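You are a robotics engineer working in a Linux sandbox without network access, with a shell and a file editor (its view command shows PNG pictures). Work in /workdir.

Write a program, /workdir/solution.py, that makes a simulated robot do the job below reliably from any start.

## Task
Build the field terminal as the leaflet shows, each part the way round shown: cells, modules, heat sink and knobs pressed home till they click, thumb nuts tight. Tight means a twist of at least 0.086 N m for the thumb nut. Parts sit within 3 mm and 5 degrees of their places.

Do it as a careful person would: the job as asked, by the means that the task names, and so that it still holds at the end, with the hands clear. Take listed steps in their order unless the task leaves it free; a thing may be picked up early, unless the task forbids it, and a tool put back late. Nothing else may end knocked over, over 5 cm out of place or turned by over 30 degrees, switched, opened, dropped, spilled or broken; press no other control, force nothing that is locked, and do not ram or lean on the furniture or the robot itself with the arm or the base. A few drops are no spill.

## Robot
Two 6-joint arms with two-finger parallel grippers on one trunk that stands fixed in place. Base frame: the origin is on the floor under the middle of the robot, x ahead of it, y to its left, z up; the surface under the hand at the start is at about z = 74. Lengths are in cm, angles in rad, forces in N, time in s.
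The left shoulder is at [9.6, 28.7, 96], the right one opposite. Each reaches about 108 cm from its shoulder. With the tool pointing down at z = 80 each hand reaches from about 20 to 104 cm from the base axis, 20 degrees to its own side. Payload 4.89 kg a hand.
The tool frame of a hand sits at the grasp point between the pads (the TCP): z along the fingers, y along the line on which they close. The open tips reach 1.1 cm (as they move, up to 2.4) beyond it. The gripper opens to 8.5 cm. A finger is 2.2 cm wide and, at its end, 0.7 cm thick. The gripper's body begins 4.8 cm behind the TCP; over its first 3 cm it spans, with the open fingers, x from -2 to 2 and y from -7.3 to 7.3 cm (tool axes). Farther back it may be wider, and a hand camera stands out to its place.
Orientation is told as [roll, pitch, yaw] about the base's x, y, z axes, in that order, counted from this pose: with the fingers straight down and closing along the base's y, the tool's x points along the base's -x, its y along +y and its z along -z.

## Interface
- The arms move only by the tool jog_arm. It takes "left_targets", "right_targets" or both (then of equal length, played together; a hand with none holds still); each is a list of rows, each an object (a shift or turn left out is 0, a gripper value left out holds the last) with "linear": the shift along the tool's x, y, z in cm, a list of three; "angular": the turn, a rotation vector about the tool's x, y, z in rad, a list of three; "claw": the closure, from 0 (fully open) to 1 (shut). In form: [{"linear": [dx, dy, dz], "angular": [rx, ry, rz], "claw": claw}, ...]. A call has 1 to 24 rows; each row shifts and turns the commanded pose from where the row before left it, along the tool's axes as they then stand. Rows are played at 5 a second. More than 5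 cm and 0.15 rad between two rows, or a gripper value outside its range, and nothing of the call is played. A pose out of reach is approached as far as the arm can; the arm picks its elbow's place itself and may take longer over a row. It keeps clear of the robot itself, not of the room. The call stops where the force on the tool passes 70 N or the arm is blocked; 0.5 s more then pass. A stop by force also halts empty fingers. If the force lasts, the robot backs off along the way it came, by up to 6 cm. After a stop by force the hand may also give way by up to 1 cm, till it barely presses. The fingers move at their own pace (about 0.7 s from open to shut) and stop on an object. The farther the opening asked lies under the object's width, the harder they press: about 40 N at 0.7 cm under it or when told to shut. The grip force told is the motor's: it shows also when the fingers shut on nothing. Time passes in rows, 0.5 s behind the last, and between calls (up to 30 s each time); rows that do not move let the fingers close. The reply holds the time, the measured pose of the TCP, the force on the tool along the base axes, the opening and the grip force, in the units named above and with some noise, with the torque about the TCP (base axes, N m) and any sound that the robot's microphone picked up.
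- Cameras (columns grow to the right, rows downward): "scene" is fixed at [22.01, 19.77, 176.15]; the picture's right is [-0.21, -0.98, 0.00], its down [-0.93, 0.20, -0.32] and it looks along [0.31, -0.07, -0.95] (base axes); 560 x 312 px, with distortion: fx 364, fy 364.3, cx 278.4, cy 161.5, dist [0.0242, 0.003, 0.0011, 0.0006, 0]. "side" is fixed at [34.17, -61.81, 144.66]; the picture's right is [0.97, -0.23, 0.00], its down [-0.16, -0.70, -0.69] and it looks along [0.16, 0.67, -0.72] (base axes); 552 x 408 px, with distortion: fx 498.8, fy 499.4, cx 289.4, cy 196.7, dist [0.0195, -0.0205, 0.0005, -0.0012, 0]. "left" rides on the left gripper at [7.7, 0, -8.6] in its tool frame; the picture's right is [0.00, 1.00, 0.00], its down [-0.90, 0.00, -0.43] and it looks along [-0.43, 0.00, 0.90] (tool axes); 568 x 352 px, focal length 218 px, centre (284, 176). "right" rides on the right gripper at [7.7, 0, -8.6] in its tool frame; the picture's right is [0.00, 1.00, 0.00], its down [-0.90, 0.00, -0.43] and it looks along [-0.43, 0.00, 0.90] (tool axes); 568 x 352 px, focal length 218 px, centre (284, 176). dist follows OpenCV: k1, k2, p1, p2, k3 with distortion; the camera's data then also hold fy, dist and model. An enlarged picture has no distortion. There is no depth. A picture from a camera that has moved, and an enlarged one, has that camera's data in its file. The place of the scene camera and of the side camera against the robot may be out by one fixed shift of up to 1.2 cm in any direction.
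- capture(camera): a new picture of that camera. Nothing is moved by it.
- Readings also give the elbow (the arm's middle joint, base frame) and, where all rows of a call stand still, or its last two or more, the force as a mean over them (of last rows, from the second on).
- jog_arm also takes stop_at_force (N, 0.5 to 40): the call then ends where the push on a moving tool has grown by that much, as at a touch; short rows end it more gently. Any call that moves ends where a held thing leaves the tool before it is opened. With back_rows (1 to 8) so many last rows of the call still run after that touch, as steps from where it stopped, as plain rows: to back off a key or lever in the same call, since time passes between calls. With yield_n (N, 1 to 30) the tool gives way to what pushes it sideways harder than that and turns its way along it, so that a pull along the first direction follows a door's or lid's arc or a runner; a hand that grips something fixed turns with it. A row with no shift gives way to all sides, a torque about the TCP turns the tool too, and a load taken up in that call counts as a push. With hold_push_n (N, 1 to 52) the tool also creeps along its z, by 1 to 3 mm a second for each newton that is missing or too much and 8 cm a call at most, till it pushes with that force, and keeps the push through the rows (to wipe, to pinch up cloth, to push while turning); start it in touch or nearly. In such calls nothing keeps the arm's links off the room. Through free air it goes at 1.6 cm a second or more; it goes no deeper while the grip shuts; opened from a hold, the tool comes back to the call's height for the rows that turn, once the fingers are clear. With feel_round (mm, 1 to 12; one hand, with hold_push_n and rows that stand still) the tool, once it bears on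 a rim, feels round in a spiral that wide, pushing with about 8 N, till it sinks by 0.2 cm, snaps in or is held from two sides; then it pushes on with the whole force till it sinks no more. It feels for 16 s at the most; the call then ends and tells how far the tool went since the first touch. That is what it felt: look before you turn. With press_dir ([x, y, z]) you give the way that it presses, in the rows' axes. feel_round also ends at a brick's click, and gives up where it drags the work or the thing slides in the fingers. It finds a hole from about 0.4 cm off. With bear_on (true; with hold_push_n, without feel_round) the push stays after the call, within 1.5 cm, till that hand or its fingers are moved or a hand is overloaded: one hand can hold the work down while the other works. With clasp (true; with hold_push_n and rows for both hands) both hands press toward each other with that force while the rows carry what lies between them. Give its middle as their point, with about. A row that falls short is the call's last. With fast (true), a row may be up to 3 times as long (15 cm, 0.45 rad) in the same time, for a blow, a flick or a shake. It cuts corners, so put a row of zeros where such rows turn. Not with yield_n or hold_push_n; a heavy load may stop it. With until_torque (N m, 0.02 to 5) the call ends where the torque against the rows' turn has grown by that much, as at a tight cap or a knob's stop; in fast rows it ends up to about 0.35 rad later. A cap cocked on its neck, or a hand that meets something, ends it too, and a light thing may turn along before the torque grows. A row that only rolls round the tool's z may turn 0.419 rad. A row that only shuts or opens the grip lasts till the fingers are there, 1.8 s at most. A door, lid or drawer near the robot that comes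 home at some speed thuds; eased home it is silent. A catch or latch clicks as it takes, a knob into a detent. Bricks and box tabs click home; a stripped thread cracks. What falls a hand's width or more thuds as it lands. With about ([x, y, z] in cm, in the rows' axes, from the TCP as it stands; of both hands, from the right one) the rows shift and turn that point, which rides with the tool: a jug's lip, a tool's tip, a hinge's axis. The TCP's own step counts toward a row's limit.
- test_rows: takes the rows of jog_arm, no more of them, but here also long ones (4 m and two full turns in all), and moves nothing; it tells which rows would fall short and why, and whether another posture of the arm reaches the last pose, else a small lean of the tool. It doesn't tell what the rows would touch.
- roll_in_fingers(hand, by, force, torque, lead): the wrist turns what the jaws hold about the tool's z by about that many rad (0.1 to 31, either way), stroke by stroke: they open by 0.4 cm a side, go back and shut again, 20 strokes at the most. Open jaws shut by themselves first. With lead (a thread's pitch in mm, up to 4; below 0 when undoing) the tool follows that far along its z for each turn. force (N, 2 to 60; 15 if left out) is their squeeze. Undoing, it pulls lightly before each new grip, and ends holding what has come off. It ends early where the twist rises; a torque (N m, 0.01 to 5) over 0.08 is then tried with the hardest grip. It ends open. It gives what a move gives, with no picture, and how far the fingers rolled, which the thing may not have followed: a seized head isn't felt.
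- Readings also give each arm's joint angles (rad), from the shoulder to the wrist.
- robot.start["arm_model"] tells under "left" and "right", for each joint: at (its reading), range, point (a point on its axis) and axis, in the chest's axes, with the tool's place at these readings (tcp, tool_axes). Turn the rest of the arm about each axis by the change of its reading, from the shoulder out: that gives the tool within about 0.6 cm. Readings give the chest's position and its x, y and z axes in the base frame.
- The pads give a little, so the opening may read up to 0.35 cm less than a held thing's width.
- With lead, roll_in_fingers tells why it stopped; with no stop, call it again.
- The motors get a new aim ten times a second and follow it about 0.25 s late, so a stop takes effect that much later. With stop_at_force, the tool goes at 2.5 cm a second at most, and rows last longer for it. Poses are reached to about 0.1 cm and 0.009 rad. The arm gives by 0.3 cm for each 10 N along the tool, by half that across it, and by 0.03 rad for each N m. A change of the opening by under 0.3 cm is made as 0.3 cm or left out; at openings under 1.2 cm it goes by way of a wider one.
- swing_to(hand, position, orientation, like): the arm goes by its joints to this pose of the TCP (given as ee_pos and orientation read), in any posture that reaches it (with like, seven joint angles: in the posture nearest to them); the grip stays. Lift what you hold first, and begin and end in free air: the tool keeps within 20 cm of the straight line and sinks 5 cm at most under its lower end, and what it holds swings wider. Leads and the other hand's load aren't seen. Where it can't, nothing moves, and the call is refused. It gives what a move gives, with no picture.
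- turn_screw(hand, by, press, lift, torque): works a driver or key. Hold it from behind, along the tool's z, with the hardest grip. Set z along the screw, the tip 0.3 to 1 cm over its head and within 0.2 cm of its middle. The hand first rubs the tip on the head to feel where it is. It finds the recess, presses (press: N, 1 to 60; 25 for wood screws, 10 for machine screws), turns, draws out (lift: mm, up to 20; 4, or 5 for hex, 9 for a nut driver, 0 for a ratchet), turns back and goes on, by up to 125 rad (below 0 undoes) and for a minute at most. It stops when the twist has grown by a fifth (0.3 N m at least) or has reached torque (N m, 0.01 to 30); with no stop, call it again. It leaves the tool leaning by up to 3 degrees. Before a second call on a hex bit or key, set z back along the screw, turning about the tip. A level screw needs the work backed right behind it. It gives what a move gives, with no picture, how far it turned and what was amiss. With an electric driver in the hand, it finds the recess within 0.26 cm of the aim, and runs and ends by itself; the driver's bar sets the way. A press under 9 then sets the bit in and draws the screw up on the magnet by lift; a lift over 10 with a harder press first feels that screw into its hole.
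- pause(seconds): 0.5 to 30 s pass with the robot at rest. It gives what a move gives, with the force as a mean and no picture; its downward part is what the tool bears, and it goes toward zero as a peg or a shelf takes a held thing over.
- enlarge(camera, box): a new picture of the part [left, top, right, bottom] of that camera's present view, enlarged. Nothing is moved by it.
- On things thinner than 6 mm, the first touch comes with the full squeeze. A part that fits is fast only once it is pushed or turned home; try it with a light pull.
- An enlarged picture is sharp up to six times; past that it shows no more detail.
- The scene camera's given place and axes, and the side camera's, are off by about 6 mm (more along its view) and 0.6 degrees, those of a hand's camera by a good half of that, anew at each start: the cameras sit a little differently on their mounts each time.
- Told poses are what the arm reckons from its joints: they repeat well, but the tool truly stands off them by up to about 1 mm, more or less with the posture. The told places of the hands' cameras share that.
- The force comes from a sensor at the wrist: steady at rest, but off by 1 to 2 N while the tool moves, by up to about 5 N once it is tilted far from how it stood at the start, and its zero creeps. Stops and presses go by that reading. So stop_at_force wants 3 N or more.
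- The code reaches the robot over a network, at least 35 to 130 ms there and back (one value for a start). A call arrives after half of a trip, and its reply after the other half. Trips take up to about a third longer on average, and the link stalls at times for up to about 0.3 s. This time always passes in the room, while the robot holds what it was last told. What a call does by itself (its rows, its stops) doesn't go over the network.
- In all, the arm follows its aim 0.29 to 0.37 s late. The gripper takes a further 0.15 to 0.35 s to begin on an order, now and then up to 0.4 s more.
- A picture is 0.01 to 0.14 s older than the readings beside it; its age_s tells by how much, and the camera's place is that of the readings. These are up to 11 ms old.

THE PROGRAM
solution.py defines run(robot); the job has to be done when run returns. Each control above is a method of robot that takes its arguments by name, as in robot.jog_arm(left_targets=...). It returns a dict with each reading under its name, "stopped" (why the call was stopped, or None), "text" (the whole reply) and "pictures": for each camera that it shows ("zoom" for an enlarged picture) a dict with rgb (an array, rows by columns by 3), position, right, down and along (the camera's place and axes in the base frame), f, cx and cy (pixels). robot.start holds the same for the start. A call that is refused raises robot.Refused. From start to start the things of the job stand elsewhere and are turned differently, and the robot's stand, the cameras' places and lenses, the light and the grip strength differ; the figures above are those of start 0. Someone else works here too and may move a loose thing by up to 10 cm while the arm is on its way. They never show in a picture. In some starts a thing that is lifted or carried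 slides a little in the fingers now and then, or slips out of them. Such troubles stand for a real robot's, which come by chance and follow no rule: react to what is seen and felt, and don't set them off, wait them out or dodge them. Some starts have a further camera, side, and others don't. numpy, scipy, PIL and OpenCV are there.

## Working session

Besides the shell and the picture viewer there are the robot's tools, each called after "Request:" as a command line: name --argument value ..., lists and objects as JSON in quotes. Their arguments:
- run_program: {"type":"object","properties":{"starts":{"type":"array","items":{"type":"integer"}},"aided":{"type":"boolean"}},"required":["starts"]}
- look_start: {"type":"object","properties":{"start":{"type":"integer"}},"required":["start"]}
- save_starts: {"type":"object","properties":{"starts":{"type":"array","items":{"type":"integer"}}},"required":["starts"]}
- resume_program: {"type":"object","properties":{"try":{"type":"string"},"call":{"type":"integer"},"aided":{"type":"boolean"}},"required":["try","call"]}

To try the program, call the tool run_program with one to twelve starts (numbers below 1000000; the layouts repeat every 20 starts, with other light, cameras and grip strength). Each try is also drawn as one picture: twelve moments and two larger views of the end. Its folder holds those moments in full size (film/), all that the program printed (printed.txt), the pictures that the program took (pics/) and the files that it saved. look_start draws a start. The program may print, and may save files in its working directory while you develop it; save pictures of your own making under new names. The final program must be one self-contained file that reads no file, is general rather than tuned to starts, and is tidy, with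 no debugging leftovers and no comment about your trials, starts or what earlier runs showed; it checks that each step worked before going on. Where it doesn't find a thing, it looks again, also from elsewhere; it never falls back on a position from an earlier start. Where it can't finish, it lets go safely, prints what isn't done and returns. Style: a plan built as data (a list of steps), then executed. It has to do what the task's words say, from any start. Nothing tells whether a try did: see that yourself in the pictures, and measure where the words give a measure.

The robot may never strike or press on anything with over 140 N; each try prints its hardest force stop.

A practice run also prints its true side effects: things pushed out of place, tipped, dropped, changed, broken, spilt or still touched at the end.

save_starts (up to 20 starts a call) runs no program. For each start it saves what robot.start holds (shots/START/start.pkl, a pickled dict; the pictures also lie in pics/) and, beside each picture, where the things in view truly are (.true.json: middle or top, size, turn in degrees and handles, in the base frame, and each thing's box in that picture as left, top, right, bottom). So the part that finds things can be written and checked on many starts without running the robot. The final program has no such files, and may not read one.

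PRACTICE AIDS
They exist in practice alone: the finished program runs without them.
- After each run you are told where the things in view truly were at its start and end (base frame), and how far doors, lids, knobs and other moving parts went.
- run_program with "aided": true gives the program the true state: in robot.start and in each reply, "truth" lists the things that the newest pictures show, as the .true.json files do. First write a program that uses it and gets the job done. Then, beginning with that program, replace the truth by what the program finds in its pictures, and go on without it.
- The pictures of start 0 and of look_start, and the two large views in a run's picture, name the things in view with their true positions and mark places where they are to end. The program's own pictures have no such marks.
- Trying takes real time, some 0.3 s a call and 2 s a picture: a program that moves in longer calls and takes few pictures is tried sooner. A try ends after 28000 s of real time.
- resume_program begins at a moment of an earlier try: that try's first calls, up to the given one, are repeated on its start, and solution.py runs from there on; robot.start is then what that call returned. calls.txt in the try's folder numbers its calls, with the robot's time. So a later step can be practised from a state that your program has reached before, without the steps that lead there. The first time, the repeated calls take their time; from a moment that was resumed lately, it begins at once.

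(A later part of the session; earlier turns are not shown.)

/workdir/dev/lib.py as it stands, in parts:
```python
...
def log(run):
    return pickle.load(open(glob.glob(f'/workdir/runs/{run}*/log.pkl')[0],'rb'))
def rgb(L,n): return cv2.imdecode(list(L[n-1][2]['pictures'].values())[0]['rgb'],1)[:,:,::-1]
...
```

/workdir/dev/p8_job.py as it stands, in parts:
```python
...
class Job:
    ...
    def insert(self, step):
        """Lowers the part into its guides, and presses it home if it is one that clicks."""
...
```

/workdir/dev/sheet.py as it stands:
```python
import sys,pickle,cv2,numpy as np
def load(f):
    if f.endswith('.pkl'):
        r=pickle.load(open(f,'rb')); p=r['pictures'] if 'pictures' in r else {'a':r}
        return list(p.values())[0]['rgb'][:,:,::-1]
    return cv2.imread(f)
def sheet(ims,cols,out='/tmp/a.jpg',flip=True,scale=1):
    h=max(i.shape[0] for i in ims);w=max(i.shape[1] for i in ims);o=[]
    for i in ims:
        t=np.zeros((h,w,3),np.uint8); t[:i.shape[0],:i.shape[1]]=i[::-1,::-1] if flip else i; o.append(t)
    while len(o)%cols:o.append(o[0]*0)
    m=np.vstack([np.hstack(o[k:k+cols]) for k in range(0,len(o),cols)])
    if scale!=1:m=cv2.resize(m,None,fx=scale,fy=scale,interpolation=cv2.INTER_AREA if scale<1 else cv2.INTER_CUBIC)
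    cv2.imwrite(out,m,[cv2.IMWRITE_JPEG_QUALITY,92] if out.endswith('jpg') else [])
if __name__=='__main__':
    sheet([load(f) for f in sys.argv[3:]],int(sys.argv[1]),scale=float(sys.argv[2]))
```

```bash
cd /workdir && cat dev/lib.py; grep -n "=====\|TROUBLE\|STOP\|HEARD" runs/015_start15/notes.txt | cut -c1-200; tail -n 110 runs/015_start15/notes.txt | cut -c1-200
```

```text
import pickle,glob,os
_d=os.path.dirname(os.path.abspath(__file__))
for _f in sorted(glob.glob(_d+'/p[1-4]_*.py')): exec(compile(open(_f).read(),_f,'exec'))
np.set_printoptions(precision=3,suppress=True,linewidth=170)
from sheet import sheet
def pic(f): return list(pickle.load(open(f,'rb'))['pictures'].values())[0]
def draw(view,solids,pose,spacing=0.1,around=(),s=1):
    e=Edges(view,solids,pose,spacing,around); im=cv2.resize(view.rgb[:,:,::-1],None,fx=s,fy=s,interpolation=cv2.INTER_CUBIC)
    for p in view.project(apply(pose,e.points)): cv2.circle(im,tuple(np.round(((p+.5)*s-.5)*16).astype(int)),10,(255,0,255),-1,cv2.LINE_AA,4)
    return im
def fit_shape(build,P,free,pics,pose,mount=None,reaches=(.25,.15,.1,.06,.04,.04),spacing=.12,pose_sp=(1,1,1e-4,1e-4,1e-4,.2),psp=.15,m0=np.zeros(6)):
    "refines shape parameters, the pose and (if not given) the camera mount"
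    P=dict(P); m=m0 if mount is None else np.array(mount); P0=dict(P)
    for reach in reaches:
        S=build(P); V=np.vstack([s.corners for s in S]); dV=[]
        for k in free: dV.append((np.vstack([s.corners for s in build({**P,k:P[k]+1e-3})])-V)/1e-3)
        dV=np.array(dV).reshape(len(free),len(V),3); off=np.cumsum([0]+[len(s.corners) for s in S])
        E=np.vstack([s.edges[:,:2]+o for s,o in zip(S,off) if s.traced]); A,Bv=V[E[:,0]],V[E[:,1]]-V[E[:,0]]
        rows=[];rs=[];ws=[]
        for pc in pics:
            v=View(pc,twist(m)); g=Edges(v,S,pose,spacing)
            if not len(g.points): continue
            T=inv(v.pose)@pose; g.search(T,reach); r=g.misses(T); pts=g.points.copy()
            t=np.clip(((pts[:,None]-A)*Bv).sum(2)/(Bv*Bv).sum(1),0,1); d=np.linalg.norm(A+t[...,None]*Bv-pts[:,None],axis=2); e=d.argmin(1); t=t[np.arange(len(e)),e][:,None]
            J=[]
            for i in range(6): J.append((g.misses(T@twist(1e-4*np.eye(6)[i]))-r)/1e-4)
            for i in range(6): J.append((g.misses(inv(v.told@twist(m+1e-4*np.eye(6)[i]))@pose)-r)/1e-4)
            for dv in dV:
                g.points=pts+1e-4*(dv[E[e,0]]*(1-t)+dv[E[e,1]]*t); J.append((g.misses(T)-r)/1e-4)
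            rows.append(np.array(J).T);rs.append(r);ws.append(g.weight)
        J,r,w=np.vstack(rows),np.concatenate(rs),np.concatenate(ws)
        sp=np.r_[pose_sp,[.5,.5,.5,.01,.01,.01] if mount is None else [1e-5]*6,[psp]*len(free)]
        cur=np.r_[np.zeros(6),m if mount is None else np.zeros(6),[P[k]-P0[k] for k in free]]; st=np.zeros(len(sp))
        for width in np.linspace(.8,.25,8)*reach:
            mi=r+J@st; tr=w/(1+(mi/max(width,.015))**2)**2/.03**2
            N=J.T@(J*tr[:,None])+np.diag(sp**-2.); st-=np.linalg.solve(N,J.T@(tr*mi)+(cur+st)/sp**2)
        pose=pose@twist(st[:6]); m=m+st[6:12]
        for k,d in zip(free,st[12:]): P[k]+=d
    sd=np.sqrt(np.diag(np.linalg.inv(N)))
    print('inl',np.mean((np.abs(mi)<.025)&(w>.2)).round(2),'mad',np.median(np.abs(mi[w>.2])).round(4),'mount',m,'pose',pose[:3,3],np.degrees(heading(pose)).round(2))
    print(', '.join(f'{k}={P[k]:.3f}'+('?' if s>.02 else '') for k,s in zip(free,sd[12:])))
    return P,pose,m
import json
def unpack(d,mount=np.eye(4)):
    t=d['told']; p=dict(rgb=cv2.imdecode(d['rgb'],1),f=d['f'],cx=d['centre'][0]+.5,cy=d['centre'][1]+.5,position=t[:3,3],right=t[:3,0],down=t[:3,1],along=t[:3,2])
    v=View(p,mount,[(gripper_shape(d['opening']),d['tool'])]); v.tool=d['tool']; v.pic=p; return v
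def truth(i):
    seen={}
    for f in glob.glob(f'/workdir/shots/{i%20}/pics/*.true.json'):
        for t in json.load(open(f))['things']: seen[(t['name'],tuple(t['centre']))]=t
    return list(seen.values())
def log(run):
    return pickle.load(open(glob.glob(f'/workdir/runs/{run}*/log.pkl')[0],'rb'))
def rgb(L,n): return cv2.imdecode(list(L[n-1][2]['pictures'].values())[0]['rgb'],1)[:,:,::-1]
def mosaic(V,s=3,x0=20,x1=110,y0=-65,y1=70):
    X,Y=np.meshgrid(np.arange(x1,x0,-1/s),np.arange(y1,y0,-1/s),indexing='ij'); P=np.stack([X,Y,X*0+TABLE],-1)
    im=np.zeros(P.shape,np.uint8); best=np.full(X.shape,1e9)
    for v in V:
        px=v.project(P); d=np.where(v.shown(px),np.linalg.norm(P-v.pose[:3,3],axis=-1),1e9); m=d<best; best[m]=d[m]; im[m]=lookup(v.rgb,px)[m][:,::-1]
    return im,lambda p:(int((y1-p[1])*s),int((x1-p[0])*s))
13:[82 110s] ===== radio module
37:[123 200s]    HEARD heard: snap
41:[129 207s] ===== processor module
56:[152 250s]    HEARD heard: snap
60:[158 258s] ===== front cell
76:[181 301s]    HEARD heard: snap
80:[187 308s] ===== back cell
93:[213 357s]    STOP stopped in row 9 (right hand): the held thing left the tool; the commanded pose is now the measured one
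94:[213 357s] TROUBLE the right arm was stopped: stopped in row 9 (right hand): the held thing left the tool; the commanded pose is now the measured one
95:[213 357s] ===== back cell
125:[306 490s]    STOP stopped in row 8 (right hand): the held thing left the tool; the commanded pose is now the measured one
126:[306 490s] TROUBLE the right arm was stopped: stopped in row 8 (right hand): the held thing left the tool; the commanded pose is now the measured one
127:[306 490s] ===== back cell
151:[383 595s]    HEARD heard: snap
155:[389 602s] ===== speaker
171:[415 644s] ===== heat sink
286:[563 876s] TROUBLE the heat sink does not go in
287:[565 880s]    STOP stopped in row 6 (right hand): the held thing left the tool; the commanded pose is now the measured one
[427 668s]   case [ 0.011 -0.012  0.024  0.    -0.     0.   ] 0.896
[430 673s]   load [-0.185  0.052 -0.005 -0.001 -0.001  0.001] 0.677 [-0.343  0.031 -0.28  -0.015 -0.027  0.005] 0.734
[431 673s]   case [ 0.003 -0.009 -0.015  0.001 -0.001 -0.   ] 0.903
[432 676s]   align [-0.024  0.002  0.127] [-0.003  0.002  0.001]
[433 678s]   touch [-0.014  0.022  0.627] [ 0.  -0.5  0.7]
[434 679s]   push [-0.     0.027  0.616] [-2.  -1.1  7.5]
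[437 682s]   load [-0.009 -0.047 -0.005 -0.001 -0.001 -0.003] 0.668 [-0.151 -0.071 -0.252 -0.017 -0.027  0.002] 0.731
[438 682s]   case [-0.034  0.025  0.02  -0.001  0.    -0.   ] 0.923
[439 684s]   align [-0.035  0.003  0.003] [-0.005  0.004 -0.004]
[440 687s]   align [ 0.092  0.01  -0.114] [ 0.003 -0.005  0.005]
[441 689s]   align [-0.017 -0.052 -0.115] [ 0.004 -0.002 -0.004]
[442 691s]   align [-0.009 -0.02  -0.105] [-0.003 -0.001  0.005]
[443 693s]   touch [-0.005  0.011  0.484] [-0.5 -0.6  1.4]
[444 695s]   push [0.01  0.014 0.465] [-1.8 -1.3  7.6]
[447 697s]   load [ 0.018  0.025 -0.005 -0.001 -0.001  0.001] 0.669 [-0.128  0.008 -0.254 -0.015 -0.026  0.003] 0.73
[448 697s]   case [ 0.054 -0.274 -0.033  0.     0.     0.004] 0.906
[449 700s]   align [ 0.029 -0.039 -0.098] [-0.003 -0.001  0.003]
[450 702s]   align [-0.026  0.029 -0.089] [0.    0.    0.001]
[451 704s]   align [-0.023 -0.007 -0.089] [ 0.002 -0.001 -0.004]
[452 706s]   touch [-0.02   0.005  0.502] [-1.2  0.   1.2]
[453 708s]   push [-0.024  0.008  0.481] [-2.7 -1.3  6.7]
[456 711s]   load [-0.025 -0.007 -0.005 -0.001 -0.001 -0.001] 0.691 [-0.186 -0.025 -0.267 -0.013 -0.023  0.002] 0.732
[457 711s]   case [-0.043 -0.19   0.002  0.    -0.     0.009] 0.915
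[458 713s]   align [-0.012 -0.049  0.023] [-0.002  0.004  0.001]
[459 716s]   align [ 0.049 -0.014  0.037] [ 0.    -0.006 -0.003]
[460 718s]   align [ 0.029 -0.001  0.013] [0.    0.004 0.006]
[461 720s]   align [-0.012  0.015  0.033] [-0.003  0.004 -0.002]
[462 722s]   touch [0.002 0.015 0.613] [-0.6 -0.9  1. ]
[463 723s]   push [0.005 0.008 0.614] [-1.7 -0.9  7. ]
[466 726s]   load [-0.001  0.008 -0.005 -0.001 -0.001 -0.001] 0.666 [-0.145 -0.01  -0.25  -0.014 -0.027  0.002] 0.73
[467 726s]   case [ 0.002  0.013  0.006 -0.     0.     0.001] 0.905
[468 728s]   align [-0.027  0.012  0.024] [0.001 0.005 0.005]
[469 731s]   align [-0.013  0.021  0.027] [-0.005 -0.003 -0.005]
[470 733s]   align [0.023 0.003 0.025] [ 0.006  0.001 -0.004]
[471 735s]   touch [0.04  0.013 0.575] [-0.1 -0.4  1.5]
[472 736s]   push [0.043 0.003 0.575] [-0.3  0.8  6.4]
[475 739s]   load [ 0.007  0.013 -0.005 -0.    -0.002  0.002] 0.693 [-0.122 -0.    -0.226 -0.009 -0.025  0.004] 0.727
[476 739s]   case [-0.007 -0.014  0.035  0.001  0.001  0.   ] 0.909
[477 742s]   align [-0.059 -0.068 -0.029] [-0.002 -0.001 -0.003]
[478 744s]   align [-0.034  0.015 -0.01 ] [-0.001  0.001  0.005]
[479 746s]   align [ 0.101  0.036 -0.159] [ 0.003 -0.005 -0.004]
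[480 748s]   align [-0.015 -0.033 -0.131] [0.003 0.004 0.   ]
[481 751s]   align [-0.039 -0.029 -0.082] [0.001 0.006 0.   ]
[482 752s]   touch [-0.006 -0.009  0.429] [-0.7 -0.1  1. ]
[483 754s]   push [0.026 0.01  0.4  ] [-3.1 -1.1  7.9]
[486 757s]   load [-0.011 -0.027 -0.005 -0.001 -0.002  0.   ] 0.722 [-0.126 -0.037 -0.208 -0.009 -0.026  0.001] 0.734
[487 757s]   case [-0.031 -0.179 -0.021 -0.     0.001  0.007] 0.923
[488 760s]   align [-0.018 -0.055 -0.015] [-0.001  0.006  0.002]
[489 762s]   align [-0.082  0.005 -0.012] [ 0.    -0.003 -0.006]
[490 764s]   align [ 0.038  0.003 -0.012] [-0.002 -0.003  0.003]
[491 766s]   align [ 0.018  0.011 -0.024] [0.001 0.004 0.004]
[492 768s]   touch [0.029 0.014 0.556] [ 0.1 -0.5  1.3]
[493 770s]   push [0.035 0.021 0.555] [-1.6 -1.   6.9]
[496 772s]   load [ 0.015  0.021 -0.005 -0.001 -0.001 -0.001] 0.693 [-0.132  0.011 -0.251 -0.007 -0.026  0.001] 0.729
[497 772s]   case [-0.002  0.01  -0.003 -0.001 -0.001  0.001] 0.894
[498 775s]   align [-0.009 -0.007  0.   ] [0.003 0.003 0.003]
[499 776s]   touch [-0.005 -0.001  0.579] [-0.2 -0.2  1.2]
[500 778s]   push [-0.005  0.003  0.579] [-2.1 -1.   8.3]
[503 781s]   load [-0.015 -0.005 -0.005 -0.001 -0.002  0.002] 0.714 [-0.122 -0.01  -0.192 -0.004 -0.025  0.003] 0.731
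[504 781s]   case [-0.015 -0.022  0.021  0.     0.    -0.   ] 0.917
[505 784s]   align [-0.031 -0.044 -0.045] [ 0.001 -0.    -0.005]
[506 786s]   align [ 0.022  0.058 -0.004] [ 0.    -0.004  0.005]
[507 788s]   align [-0.066 -0.059 -0.047] [-0.002  0.005  0.004]
[508 790s]   align [0.067 0.01  0.005] [ 0.005 -0.003 -0.004]
[509 793s]   align [0.009 0.013 0.005] [-0.001 -0.     0.004]
[510 794s]   touch [0.016 0.018 0.586] [-0.1 -0.8  1.1]
[511 796s]   push [0.031 0.014 0.584] [-2.6 -2.2  8.1]
[514 799s]   load [ 0.024  0.017 -0.005 -0.    -0.002 -0.001] 0.72 [-0.077  0.005 -0.181 -0.011 -0.023  0.002] 0.736
[515 799s]   case [ 0.019 -0.002 -0.013 -0.    -0.001  0.002] 0.899
[516 801s]   align [-0.019 -0.049 -0.004] [ 0.001 -0.003  0.003]
[517 804s]   align [-0.006  0.055 -0.027] [ 0.003  0.006 -0.003]
[518 806s]   align [-0.035 -0.034 -0.024] [-0.001 -0.001  0.005]
[519 808s]   align [-0.017 -0.03  -0.024] [-0.002 -0.001 -0.004]
[520 810s]   align [ 0.014 -0.068 -0.034] [-0.002 -0.001 -0.   ]
[521 812s]   touch [ 0.03  -0.063  0.546] [-1.1 -1.3  1.3]
[522 814s]   push [ 0.024 -0.068  0.546] [-2.2 -2.1  7. ]
[525 816s]   load [-0.016 -0.007 -0.006 -0.    -0.002 -0.   ] 0.717 [-0.146 -0.016 -0.214 -0.005 -0.02  -0.   ] 0.734
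[526 816s]   case [-0.014  0.007 -0.01   0.001  0.001 -0.   ] 0.906
[527 819s]   align [-0.019  0.064 -0.025] [-0.001  0.002 -0.001]
[528 821s]   align [-0.013 -0.066  0.006] [ 0.003 -0.004 -0.001]
[529 823s]   align [ 0.097  0.014 -0.164] [ 0.003 -0.004 -0.001]
[530 826s]   align [-0.039 -0.033 -0.145] [-0.004  0.002  0.005]
[531 828s]   align [-0.062 -0.006 -0.115] [ 0.003 -0.001 -0.005]
[532 829s]   touch [-0.052 -0.006  0.445] [-0.7 -0.7  2. ]
[533 831s]   push [-0.029  0.013  0.426] [-1.6 -1.   7.3]
[536 834s]   load [-0.039 -0.038 -0.005 -0.    -0.002  0.001] 0.747 [-0.139 -0.043 -0.173 -0.003 -0.02   0.002] 0.735
[537 834s]   case [ 0.086 -0.194  0.027  0.001  0.     0.   ] 0.913
[538 836s]   align [ 0.047  0.048 -0.043] [ 0.006  0.    -0.002]
[539 839s]   align [-0.032 -0.046 -0.064] [-0.002  0.003 -0.002]
[540 841s]   align [ 0.024  0.025 -0.069] [-0.002 -0.009  0.001]
[541 843s]   align [-0.039 -0.075 -0.054] [-0.002  0.002  0.001]
[542 846s]   align [-0.019 -0.055 -0.054] [-0.002  0.002  0.   ]
[543 847s]   touch [-0.019 -0.055  0.526] [-0.4 -1.3  0.7]
[544 849s]   push [-0.019 -0.055  0.516] [-2.6 -2.3  8.7]
[547 852s]   load [ 0.036  0.01  -0.006 -0.    -0.002 -0.001] 0.723 [-0.072  0.007 -0.175 -0.002 -0.016 -0.001] 0.718
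[548 852s]   case [ 0.005 -0.02  -0.005 -0.002 -0.001 -0.001] 0.914
[549 854s]   align [-0.006  0.12  -0.073] [-0.001  0.003 -0.   ]
[550 856s]   align [ 0.004 -0.09  -0.043] [-0.001  0.003 -0.   ]
[551 859s]   align [-0.019 -0.005 -0.058] [ 0.001 -0.009 -0.   ]
[552 860s]   touch [-0.009  0.001  0.532] [-0.4 -0.2  1.5]
[553 862s]   push [-0.015  0.005  0.521] [-1.9 -0.8  7.4]
[556 865s]   load [-0.006 -0.003 -0.006 -0.    -0.002 -0.   ] 0.732 [-0.119 -0.004 -0.178 -0.001 -0.015  0.001] 0.732
[557 865s]   case [-0.007 -0.    -0.007  0.    -0.     0.   ] 0.916
[558 867s]   align [ 0.034  0.033 -0.201] [ 0.     0.002 -0.003]
[559 869s]   align [-0.069 -0.044 -0.151] [0.    0.    0.007]
[560 872s]   align [ 0.    -0.027 -0.021] [ 0.     0.    -0.001]
[561 873s]   touch [0.    0.013 0.399] [-0.4 -0.6  2. ]
[562 875s]   push [0.006 0.011 0.39 ] [-1.7 -1.8  7.4]
[563 876s] TROUBLE the heat sink does not go in
[565 880s]    STOP stopped in row 6 (right hand): the held thing left the tool; the commanded pose is now the measured one
```

```bash
cd /workdir && sed -n 1,182p runs/015_start15/notes.txt | grep -v align | cut -c1-200
```

```text
[69 83s] calibrated left [ 0.065  0.204  0.037  0.006  0.004 -0.006 69.434 -3.049 -1.695] 0.877
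[82 110s] calibrated right [-0.257  0.03  -0.063 -0.001 -0.003  0.004 69.581 -3.143 -1.703] 0.909
[82 110s] radio module [(0.83, 73.3, -39.6), (0.69, 52.2, 13.4)]
[82 110s] processor module [(0.95, 79.1, -30.9), (0.69, 69.6, -51.1)]
[82 110s] cell [(0.95, 64.8, -19.9), (0.94, 82.8, 0.5)]
[82 110s] speaker [(0.91, 86.3, -29.9), (0.69, 62.6, -53.0)]
[82 110s] heat sink [(0.82, 89.0, -35.1), (0.61, 103.9, -6.0)]
[82 110s] display [(0.94, 78.5, -19.2), (0.58, 53.2, 62.8)]
[82 110s] keyboard [(0.89, 52.5, -2.4), (0.54, 87.1, 18.8)]
[82 110s] face plate [(0.89, 66.4, 15.0), (0.47, 73.0, 16.5)]
[82 110s] knob [(0.9, 82.6, 26.5), (0.89, 76.2, 26.1), (0.54, 104.1, 10.5)]
[82 110s] thumb nut [(0.98, 79.7, 11.4), (0.97, 53.8, 14.3), (0.96, 89.7, 19.1), (0.95, 66.4, 28.3), (-0.32, 58.1, 16.2)]
[82 110s] ===== radio module
[82 110s]   grasp ('right', 3.14, -0.5, 2.2)
[85 131s]   nearby [(0.72, 74.2, -40.5), (0.58, 81.4, -32.4)]
[86 131s]   close look [-1.104  2.321 -0.    -0.     0.     3.09 ] [0.21, 0.22]
[87 131s]   close look [ -1.672 -12.321   0.     -0.     -0.      0.336] [0.14, 0.3]
[88 131s]   close look [ 0.123  0.063  0.    -0.     0.     0.035] [0.99, 0.79]
[92 140s]   at grasp [ 0.004  0.006  0.    -0.     0.     0.   ] 0.984 0.97 tool [ 0.048 -0.038  0.032]
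[93 142s]   shut 3.2 36.6 [-1.3 -2.3  0.9]
[94 142s]   load [0.009 0.027 0.002 0.001 0.001 0.001] 0.976 [ 0.084  0.029  0.047  0.006  0.    -0.002] 0.958
[100 157s]   grasp ('right', 4.71, 0, 5.1)
[102 162s]   nearby [(0.83, 65.6, -40.1), (0.59, 69.1, -46.3)]
[103 162s]   close look [-0.119 -0.044  0.    -0.     0.    -0.002] [0.97, 0.4]
[107 170s]   at grasp [ 0.008  0.002 -0.027 -0.    -0.    -0.001] 0.903 0.854 tool [-0.004 -0.051  0.007]
[108 172s]   shut 2.4 37.0 [-0.2 -0.2  0.1]
[109 172s]   load [-0.041 -0.009  0.001 -0.     0.     0.01 ] 0.919 [-0.071 -0.01   0.038 -0.017  0.032  0.001] 0.901
[112 179s]   case [ 0.013  0.003  0.    -0.001  0.     0.   ] 0.867
[115 184s]   load [ 0.022 -0.053  0.002 -0.001  0.    -0.002] 0.98 [ 0.    -0.02   0.05  -0.005  0.023 -0.007] 0.985
[116 184s]   case [-0.005  0.006  0.009  0.002 -0.001  0.   ] 0.868
[122 198s]   touch [ 0.007 -0.012  0.132] [ 0.2 -0.1  1.9]
[123 200s]    HEARD heard: snap
[123 200s]   push 15 [-0.005 -0.002 -0.038] [-4.8 -1.9 13. ]
[128 207s]   case [-0.023  0.007 -0.011 -0.002  0.001  0.001] 0.86
[129 207s]   seated [-0.001  0.03  -0.174  0.053 -0.002 -0.009] 0.963
[129 207s] ===== processor module
[129 207s]   grasp ('right', 3.14, 0, 2.6)
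[132 215s]   nearby [(0.96, 79.0, -30.9)]
[133 215s]   close look [ 0.069 -0.012 -0.     0.     0.     0.022] [0.88]
[137 222s]   at grasp [-0.002  0.003 -0.026  0.    -0.     0.001] 0.929 0.987 tool [ 0.041 -0.019 -0.023]
[138 224s]   shut 3.2 37.1 [-0.5  0.4  0.2]
[139 224s]   load [ 0.008  0.023 -0.     0.001 -0.001 -0.003] 0.964 [ 0.007  0.032 -0.     0.016 -0.001 -0.007] 0.962
[142 231s]   case [ 0.019 -0.018 -0.029  0.     0.     0.   ] 0.926
[145 236s]   load [ 0.    -0.03   0.001  0.     0.001 -0.002] 0.836 [-0.09  -0.036 -0.107  0.006  0.019 -0.002] 0.811
[146 236s]   case [ 0.001 -0.004  0.012  0.001 -0.001 -0.001] 0.889
[150 246s]   touch [0.005 0.013 0.133] [0.1 0.  1.1]
[151 248s]   push 15 [0.037 0.033 0.103] [-3.7 -1.5 14.5]
[152 250s]    HEARD heard: snap
[152 250s]   push 25 [ 0.009 -0.006  0.013] [-6.1 -4.3 25.7]
[157 258s]   case [ 0.001  0.001  0.003 -0.     0.     0.001] 0.918
[158 258s]   seated [ 0.005  0.018 -0.011  0.032 -0.02  -0.005] 0.888
[158 258s] ===== front cell
[158 258s]   grasp ('right', 0.0, 0, 6.9)
[160 264s]   nearby [(0.98, 64.8, -19.8)]
[161 264s]   close look [-0.059  0.061 -0.    -0.    -0.     0.036] [0.89]
[165 272s]   at grasp [ 0.017 -0.004 -0.15   0.     0.    -0.001] 0.913 0.851 tool [-0.002  0.032 -0.039]
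[166 274s]   shut 1.82 39.2 [ 0.1 -0.5  0. ]
[167 274s]   load [-0.006  0.03  -0.002  0.     0.001 -0.001] 0.853 [ 0.05   0.034 -0.086  0.    -0.012 -0.002] 0.852
[170 279s]   case [ 0.027  0.016  0.021  0.001 -0.002  0.001] 0.95
[173 284s]   load [ 0.037  0.002  0.002 -0.     0.     0.008] 0.78 [-0.087 -0.014  0.219 -0.     0.029  0.006] 0.956
[174 284s]   case [-0.004 -0.013 -0.031 -0.    -0.002  0.   ] 0.914
[180 299s]   touch [0.016 0.031 0.686] [1.  0.2 0.7]
[181 301s]    HEARD heard: snap
[181 301s]   push 15 [0.023 0.05  0.178] [-0.9  2.  13.8]
[186 308s]   case [ 0.025 -0.001  0.007  0.     0.002  0.001] 0.962
[187 308s]   seated [-0.05   0.039  0.145  0.     0.001 -0.008] 0.865
[187 308s] ===== back cell
[187 308s]   grasp ('right', 1.57, 0, 2.2)
[189 312s]   nearby [(0.95, 82.7, 0.6)]
[190 312s]   close look [ 0.015  0.023 -0.    -0.    -0.     0.014] [0.85]
[194 320s]   at grasp [ 0.     0.026 -0.092 -0.     0.    -0.   ] 0.912 0.784 tool [ 0.055  0.042 -0.062]
[195 322s]   shut 6.46 37.5 [-0.4 -0.7  0.6]
[196 322s]   load [-0.044  0.009 -0.004  0.    -0.     0.   ] 0.995 [-0.013  0.097 -0.122 -0.    -0.005  0.   ] 0.995
[202 339s]   grasp ('right', 0.0, 0, 4.8)
[204 342s]   nearby [(0.98, 55.7, -16.4)]
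[205 342s]   close look [-0.047 -0.965 -0.     0.    -0.     0.003] [0.89]
[209 350s]   at grasp [ 0.01  -0.    -0.014  0.    -0.    -0.   ] 0.886 0.86 tool [-0.006 -0.008  0.011]
[210 352s]   shut 1.82 33.8 [ 0.3 -1.   0.1]
[211 352s]   load [-0.003 -0.025 -0.002  0.    -0.    -0.003] 0.799 [ 0.09  -0.012 -0.207  0.    -0.008  0.001] 0.847
[213 357s]    STOP stopped in row 9 (right hand): the held thing left the tool; the commanded pose is now the measured one
[213 357s] TROUBLE the right arm was stopped: stopped in row 9 (right hand): the held thing left the tool; the commanded pose is now the measured one
[213 357s] ===== back cell
[268 414s] radio module []
[268 414s] processor module []
[268 414s] cell [(0.94, 62.5, -18.2)]
[268 414s] speaker [(0.9, 86.3, -29.9), (0.69, 62.6, -53.5)]
[268 414s] heat sink [(0.83, 89.0, -35.1), (0.59, 104.0, 5.0)]
[268 414s] display [(0.93, 78.5, -19.1), (0.49, 81.9, 53.3)]
[268 414s] keyboard [(0.88, 52.5, -2.4), (0.56, 67.7, 29.9)]
[268 414s] face plate [(0.88, 66.4, 15.0), (0.55, 73.7, 13.6)]
[268 414s] knob [(0.89, 76.2, 26.1), (0.88, 82.6, 26.5), (0.56, 104.0, 10.3)]
[268 414s] thumb nut [(0.98, 79.8, 11.4), (0.97, 53.8, 14.3), (0.96, 66.4, 28.3), (0.95, 89.7, 19.1), (-0.35, 58.0, 15.7)]
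[268 414s]   grasp ('right', 0.0, 0, 8.0)
[271 432s]   nearby [(0.92, 62.4, -18.1)]
[272 432s]   close look [ 0.073  0.066 -0.    -0.    -0.    -0.001] [0.87]
[276 440s]   at grasp [-0.006  0.003 -0.158 -0.    -0.    -0.001] 0.516 0.095 tool [ 0.095 -0.06   0.011]
[277 443s]   grasp ('right', 0.0, 0, 7.9)
[279 444s]   nearby [(0.93, 59.8, -12.9)]
[280 444s]   close look [ 5.074  2.944 -0.    -0.    -0.    -1.617] [0.94]
[280 444s]   grasp ('right', 1.57, 0, 3.0)
[282 446s]   nearby [(0.86, 59.8, -12.9)]
[283 446s]   close look [ 0.002 -0.004  0.     0.     0.    -0.001] [0.89]
[287 454s]   at grasp [-0.001  0.004 -0.007  0.    -0.     0.001] 0.904 0.867 tool [ 0.075 -0.062  0.068]
[288 456s]   shut 6.53 37.0 [ 0.1 -0.7  1.2]
[289 456s]   load [ 0.077  0.012 -0.004  0.    -0.     0.   ] 0.989 [ 0.116  0.098 -0.112  0.    -0.012 -0.009] 0.985
[295 471s]   grasp ('right', 0.0, 0, 5.1)
[297 475s]   nearby [(0.97, 55.0, -16.0)]
[298 475s]   close look [ 0.04  -0.    -0.    -0.    -0.    -0.011] [0.75]
[302 483s]   at grasp [ 0.026 -0.001 -0.163  0.     0.    -0.002] 0.832 0.743 tool [-0.019 -0.005  0.001]
[303 485s]   shut 1.79 36.1 [-0.4 -0.2 -0.2]
[304 485s]   load [ 0.015 -0.046 -0.001  0.    -0.    -0.007] 0.837 [-0.277 -0.092  0.417  0.     0.083  0.006] 0.925
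[306 490s]    STOP stopped in row 8 (right hand): the held thing left the tool; the commanded pose is now the measured one
[306 490s] TROUBLE the right arm was stopped: stopped in row 8 (right hand): the held thing left the tool; the commanded pose is now the measured one
[306 490s] ===== back cell
[361 544s] radio module []
[361 544s] processor module []
[361 544s] cell [(0.95, 58.2, -14.2)]
[361 544s] speaker [(0.9, 86.3, -29.9), (0.69, 62.6, -53.3)]
[361 544s] heat sink [(0.82, 89.0, -35.1), (0.59, 103.9, 5.0)]
[361 544s] display [(0.93, 78.5, -19.2), (0.0, 52.7, -3.0)]
[361 544s] keyboard [(0.89, 52.5, -2.4), (0.56, 67.8, 29.9)]
[361 544s] face plate [(0.88, 66.4, 15.0), (0.55, 73.7, 13.5)]
[361 544s] knob [(0.9, 82.6, 26.5), (0.89, 76.2, 26.1), (0.53, 84.0, 70.4)]
[361 544s] thumb nut [(0.98, 79.8, 11.4), (0.97, 53.8, 14.3), (0.95, 66.4, 28.3), (0.95, 89.7, 19.1), (-0.32, 58.0, 16.2)]
[361 544s]   grasp ('right', 0.0, 0, 1.8)
[364 562s]   nearby [(0.97, 58.2, -14.1)]
[365 562s]   close look [-0.049  0.059 -0.    -0.    -0.    -0.002] [0.88]
[369 570s]   at grasp [ 0.011 -0.017 -0.107  0.     0.    -0.003] 0.904 0.865 tool [ 0.094  0.04  -0.039]
[370 572s]   shut 1.79 35.0 [0.  0.2 0.9]
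[371 572s]   load [ 0.018  0.054 -0.001  0.    -0.    -0.   ] 0.922 [-0.234  0.02   0.341  0.     0.086  0.012] 0.933
[374 578s]   case [-0.024  0.013  0.009 -0.     0.    -0.001] 0.945
[377 583s]   load [-0.086  0.044 -0.001 -0.     0.     0.005] 0.811 [-0.133  0.042 -0.005  0.     0.043  0.005] 0.987
[378 583s]   case [-0.006 -0.012 -0.002 -0.    -0.001  0.001] 0.924
[382 593s]   touch [ 0.025 -0.035  0.7  ] [0.7 1.1 0.1]
[383 595s]    HEARD heard: snap
[383 595s]   push 15 [ 0.024 -0.     0.17 ] [-3.2 -1.6 13.9]
[388 602s]   case [ 0.111 -0.007  0.021  0.     0.001  0.005] 0.946
[389 602s]   seated [-0.106  0.033  0.162 -0.     0.031 -0.006] 0.866
[389 602s] ===== speaker
[389 602s]   grasp ('right', 6.02, 0, 2.1)
[391 606s]   nearby [(0.93, 86.3, -29.9)]
[392 606s]   close look [-0.065  0.081 -0.    -0.    -0.     0.   ] [0.96]
[396 614s]   at grasp [ 0.006  0.005 -0.039  0.    -0.     0.   ] 0.959 0.958 tool [ 0.028 -0.038  0.049]
[397 616s]   shut 2.56 35.4 [-0.3 -0.1  1.2]
[398 616s]   load [-0.    -0.05  -0.004 -0.     0.    -0.   ] 0.948 [ 0.076 -0.078 -0.063 -0.026 -0.061 -0.   ] 0.983
[401 622s]   case [-0.036 -0.002 -0.011 -0.     0.001 -0.   ] 0.905
[404 627s]   load [ 0.005  0.009 -0.001 -0.     0.    -0.   ] 0.991 [ 0.012 -0.003  0.022 -0.022 -0.051 -0.   ] 0.973
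[405 627s]   case [ 0.006  0.003 -0.005  0.001 -0.     0.   ] 0.907
[408 635s]   touch [-0.026  0.011 -0.007] [-0.4  0.4  1.6]
[409 637s]   push [-0.006  0.021 -0.017] [-2.5 -1.   9.3]
[414 644s]   case [ 0.013  0.003 -0.025 -0.001  0.001 -0.001] 0.893
[415 644s]   seated [-0.031 -0.037 -0.018 -0.015  0.011 -0.   ] 0.893
[415 644s] ===== heat sink
[415 644s]   grasp ('right', 3.14, 0, 1.7)
[417 650s]   nearby [(0.91, 89.0, -35.2)]
[418 650s]   close look [-0.042 -0.044  0.     0.     0.    -0.016] [0.9]
[422 658s]   at grasp [-0.005  0.016 -0.105 -0.     0.     0.001] 0.855 0.86 tool [0.106 0.012 0.019]
[423 660s]   shut 2.59 39.0 [-0.4  0.1  0.5]
[424 660s]   load [-0.003 -0.069  0.006  0.     0.002  0.001] 0.886 [ 0.07  -0.068  0.099 -0.003 -0.     0.004] 0.852
[427 668s]   case [ 0.011 -0.012  0.024  0.    -0.     0.   ] 0.896
[430 673s]   load [-0.185  0.052 -0.005 -0.001 -0.001  0.001] 0.677 [-0.343  0.031 -0.28  -0.015 -0.027  0.005] 0.734
[431 673s]   case [ 0.003 -0.009 -0.015  0.001 -0.001 -0.   ] 0.903
[433 678s]   touch [-0.014  0.022  0.627] [ 0.  -0.5  0.7]
```

```bash
cd /workdir && cat > /tmp/v.py <<'E'
import sys; sys.path.insert(0,'/workdir/dev')
from lib import *
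run=sys.argv[1]; s,L=log(run); ims=[]
for n in map(int,sys.argv[2:]):
    if not L[n-1][2]['pictures']: print(n,'no pic',L[n-1][0]); continue
    im=rgb(L,n)[:,:,::-1].copy(); cv2.putText(im,str(n),(5,20),0,.7,(0,0,255),2); ims.append(im)
sheet(ims,3 if len(ims)>4 else 2)
E
cat dev/sheet.py; python3 /tmp/v.py 015_start6 140 141 314 315 319 320
```

```text
import sys,pickle,cv2,numpy as np
def load(f):
    if f.endswith('.pkl'):
        r=pickle.load(open(f,'rb')); p=r['pictures'] if 'pictures' in r else {'a':r}
        return list(p.values())[0]['rgb'][:,:,::-1]
    return cv2.imread(f)
def sheet(ims,cols,out='/tmp/a.jpg',flip=True,scale=1):
    h=max(i.shape[0] for i in ims);w=max(i.shape[1] for i in ims);o=[]
    for i in ims:
        t=np.zeros((h,w,3),np.uint8); t[:i.shape[0],:i.shape[1]]=i[::-1,::-1] if flip else i; o.append(t)
    while len(o)%cols:o.append(o[0]*0)
    m=np.vstack([np.hstack(o[k:k+cols]) for k in range(0,len(o),cols)])
    if scale!=1:m=cv2.resize(m,None,fx=scale,fy=scale,interpolation=cv2.INTER_AREA if scale<1 else cv2.INTER_CUBIC)
    cv2.imwrite(out,m,[cv2.IMWRITE_JPEG_QUALITY,92] if out.endswith('jpg') else [])
if __name__=='__main__':
    sheet([load(f) for f in sys.argv[3:]],int(sys.argv[1]),scale=float(sys.argv[2]))
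```

View /tmp/a.jpg

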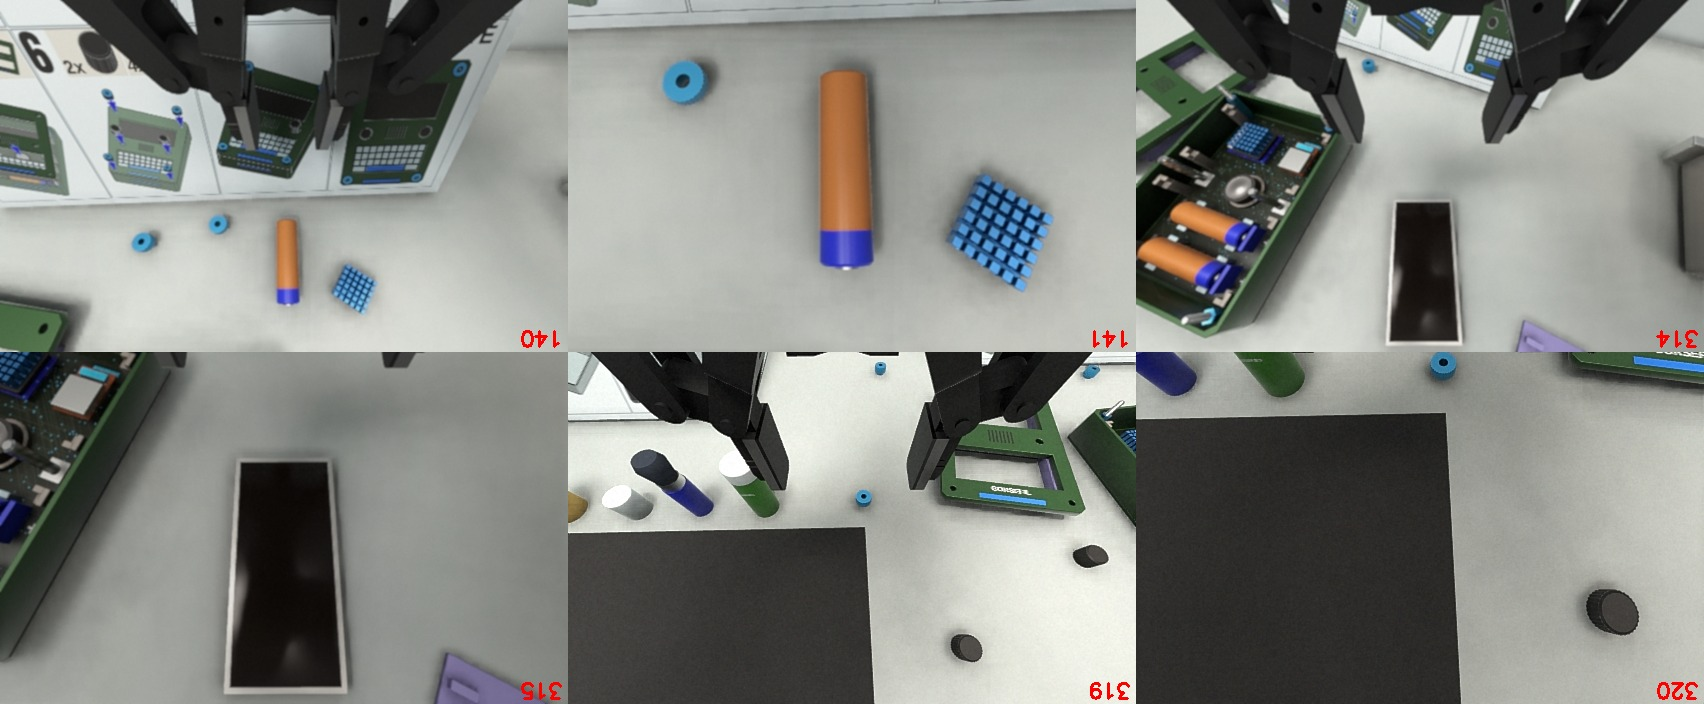

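```bash
cd /workdir && sed -i 's/im=rgb(L,n)\[:,:,::-1\].copy()/im=rgb(L,n).copy()/; s/sheet(ims,3 if len(ims)>4 else 2)/sheet(ims,3 if len(ims)>4 else 2,flip=False)/' /tmp/v.py && python3 /tmp/v.py 015_start15 424 430 556 167 173 304 371 377 398 && python3 - <<'E'
import sys; sys.path.insert(0,'/workdir/dev')
from lib import *
s,L=log('015_start6')
for n in (321,322,323): 
    r=L[n-1][2]; print(n,L[n-1][0],list(L[n-1][1].keys()),r['right_ee_pos'],r['right_orientation'],r['right_ft_force'],r['right_moment'],r['right_elbow'])
s,L=log('015_start15')
for n in (212,213,305,306,425,426,564,565): 
    r=L[n-1][2]; print(n,L[n-1][0],len(L[n-1][1].get('right_targets',[])),r['time_s'],r['right_ee_pos'],r['right_orientation'],r['right_grip_width'],r['right_gripper_force'],r.get('heard'))
E
```

```text
321 jog_arm ['left_targets'] [40.3, -52.05, 106.09] [0.0, 0.002, 0.0] [0.5, 0.2, -0.2] [-0.03, 0.09, -0.02] [-5.8, -31.7, 135.5]
322 jog_arm ['right_targets'] [96.49, -19.85, 97.16] [0.002, -0.445, 0.62] [-3.9, -1.7, 3.7] [0.13, -0.08, 0.02] [40.39, -40.21, 120.89]
323 jog_arm ['right_targets'] [96.43, -19.8, 96.95] [0.007, -0.447, 0.619] [-4.9, -1.9, 1.6] [0.04, 0.05, -0.03] [40.39, -40.21, 120.89]
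212 jog_arm 9 355.1 [55.65, -16.46, 84.06] [0.004, -0.002, -1.031] 1.82 33.5 None
213 jog_arm 11 357.3 [66.09, -8.87, 83.99] [-0.194, -0.005, -1.684] 0.93 0.0 None
305 jog_arm 9 487.7 [54.99, -16.03, 84.22] [-0.002, -0.005, -0.145] 1.79 37.1 None
306 jog_arm 18 489.7 [59.81, -12.87, 84.16] [-0.084, -0.004, -0.819] 0.83 0.1 None
425 jog_arm 9 662.8 [89.03, -35.09, 83.96] [-0.002, 0.0, -2.608] 2.59 38.7 None
426 jog_arm 23 668.1 [80.42, -2.6, 83.97] [0.002, 0.002, -0.126] 2.59 38.4 None
564 jog_arm 8 878.6 [73.37, -1.78, 83.61] [-0.008, -0.021, -0.101] 2.59 38.8 None
565 jog_arm 11 880.4 [70.01, -11.02, 83.81] [-0.003, -0.03, 0.405] 1.57 0.0 None
```

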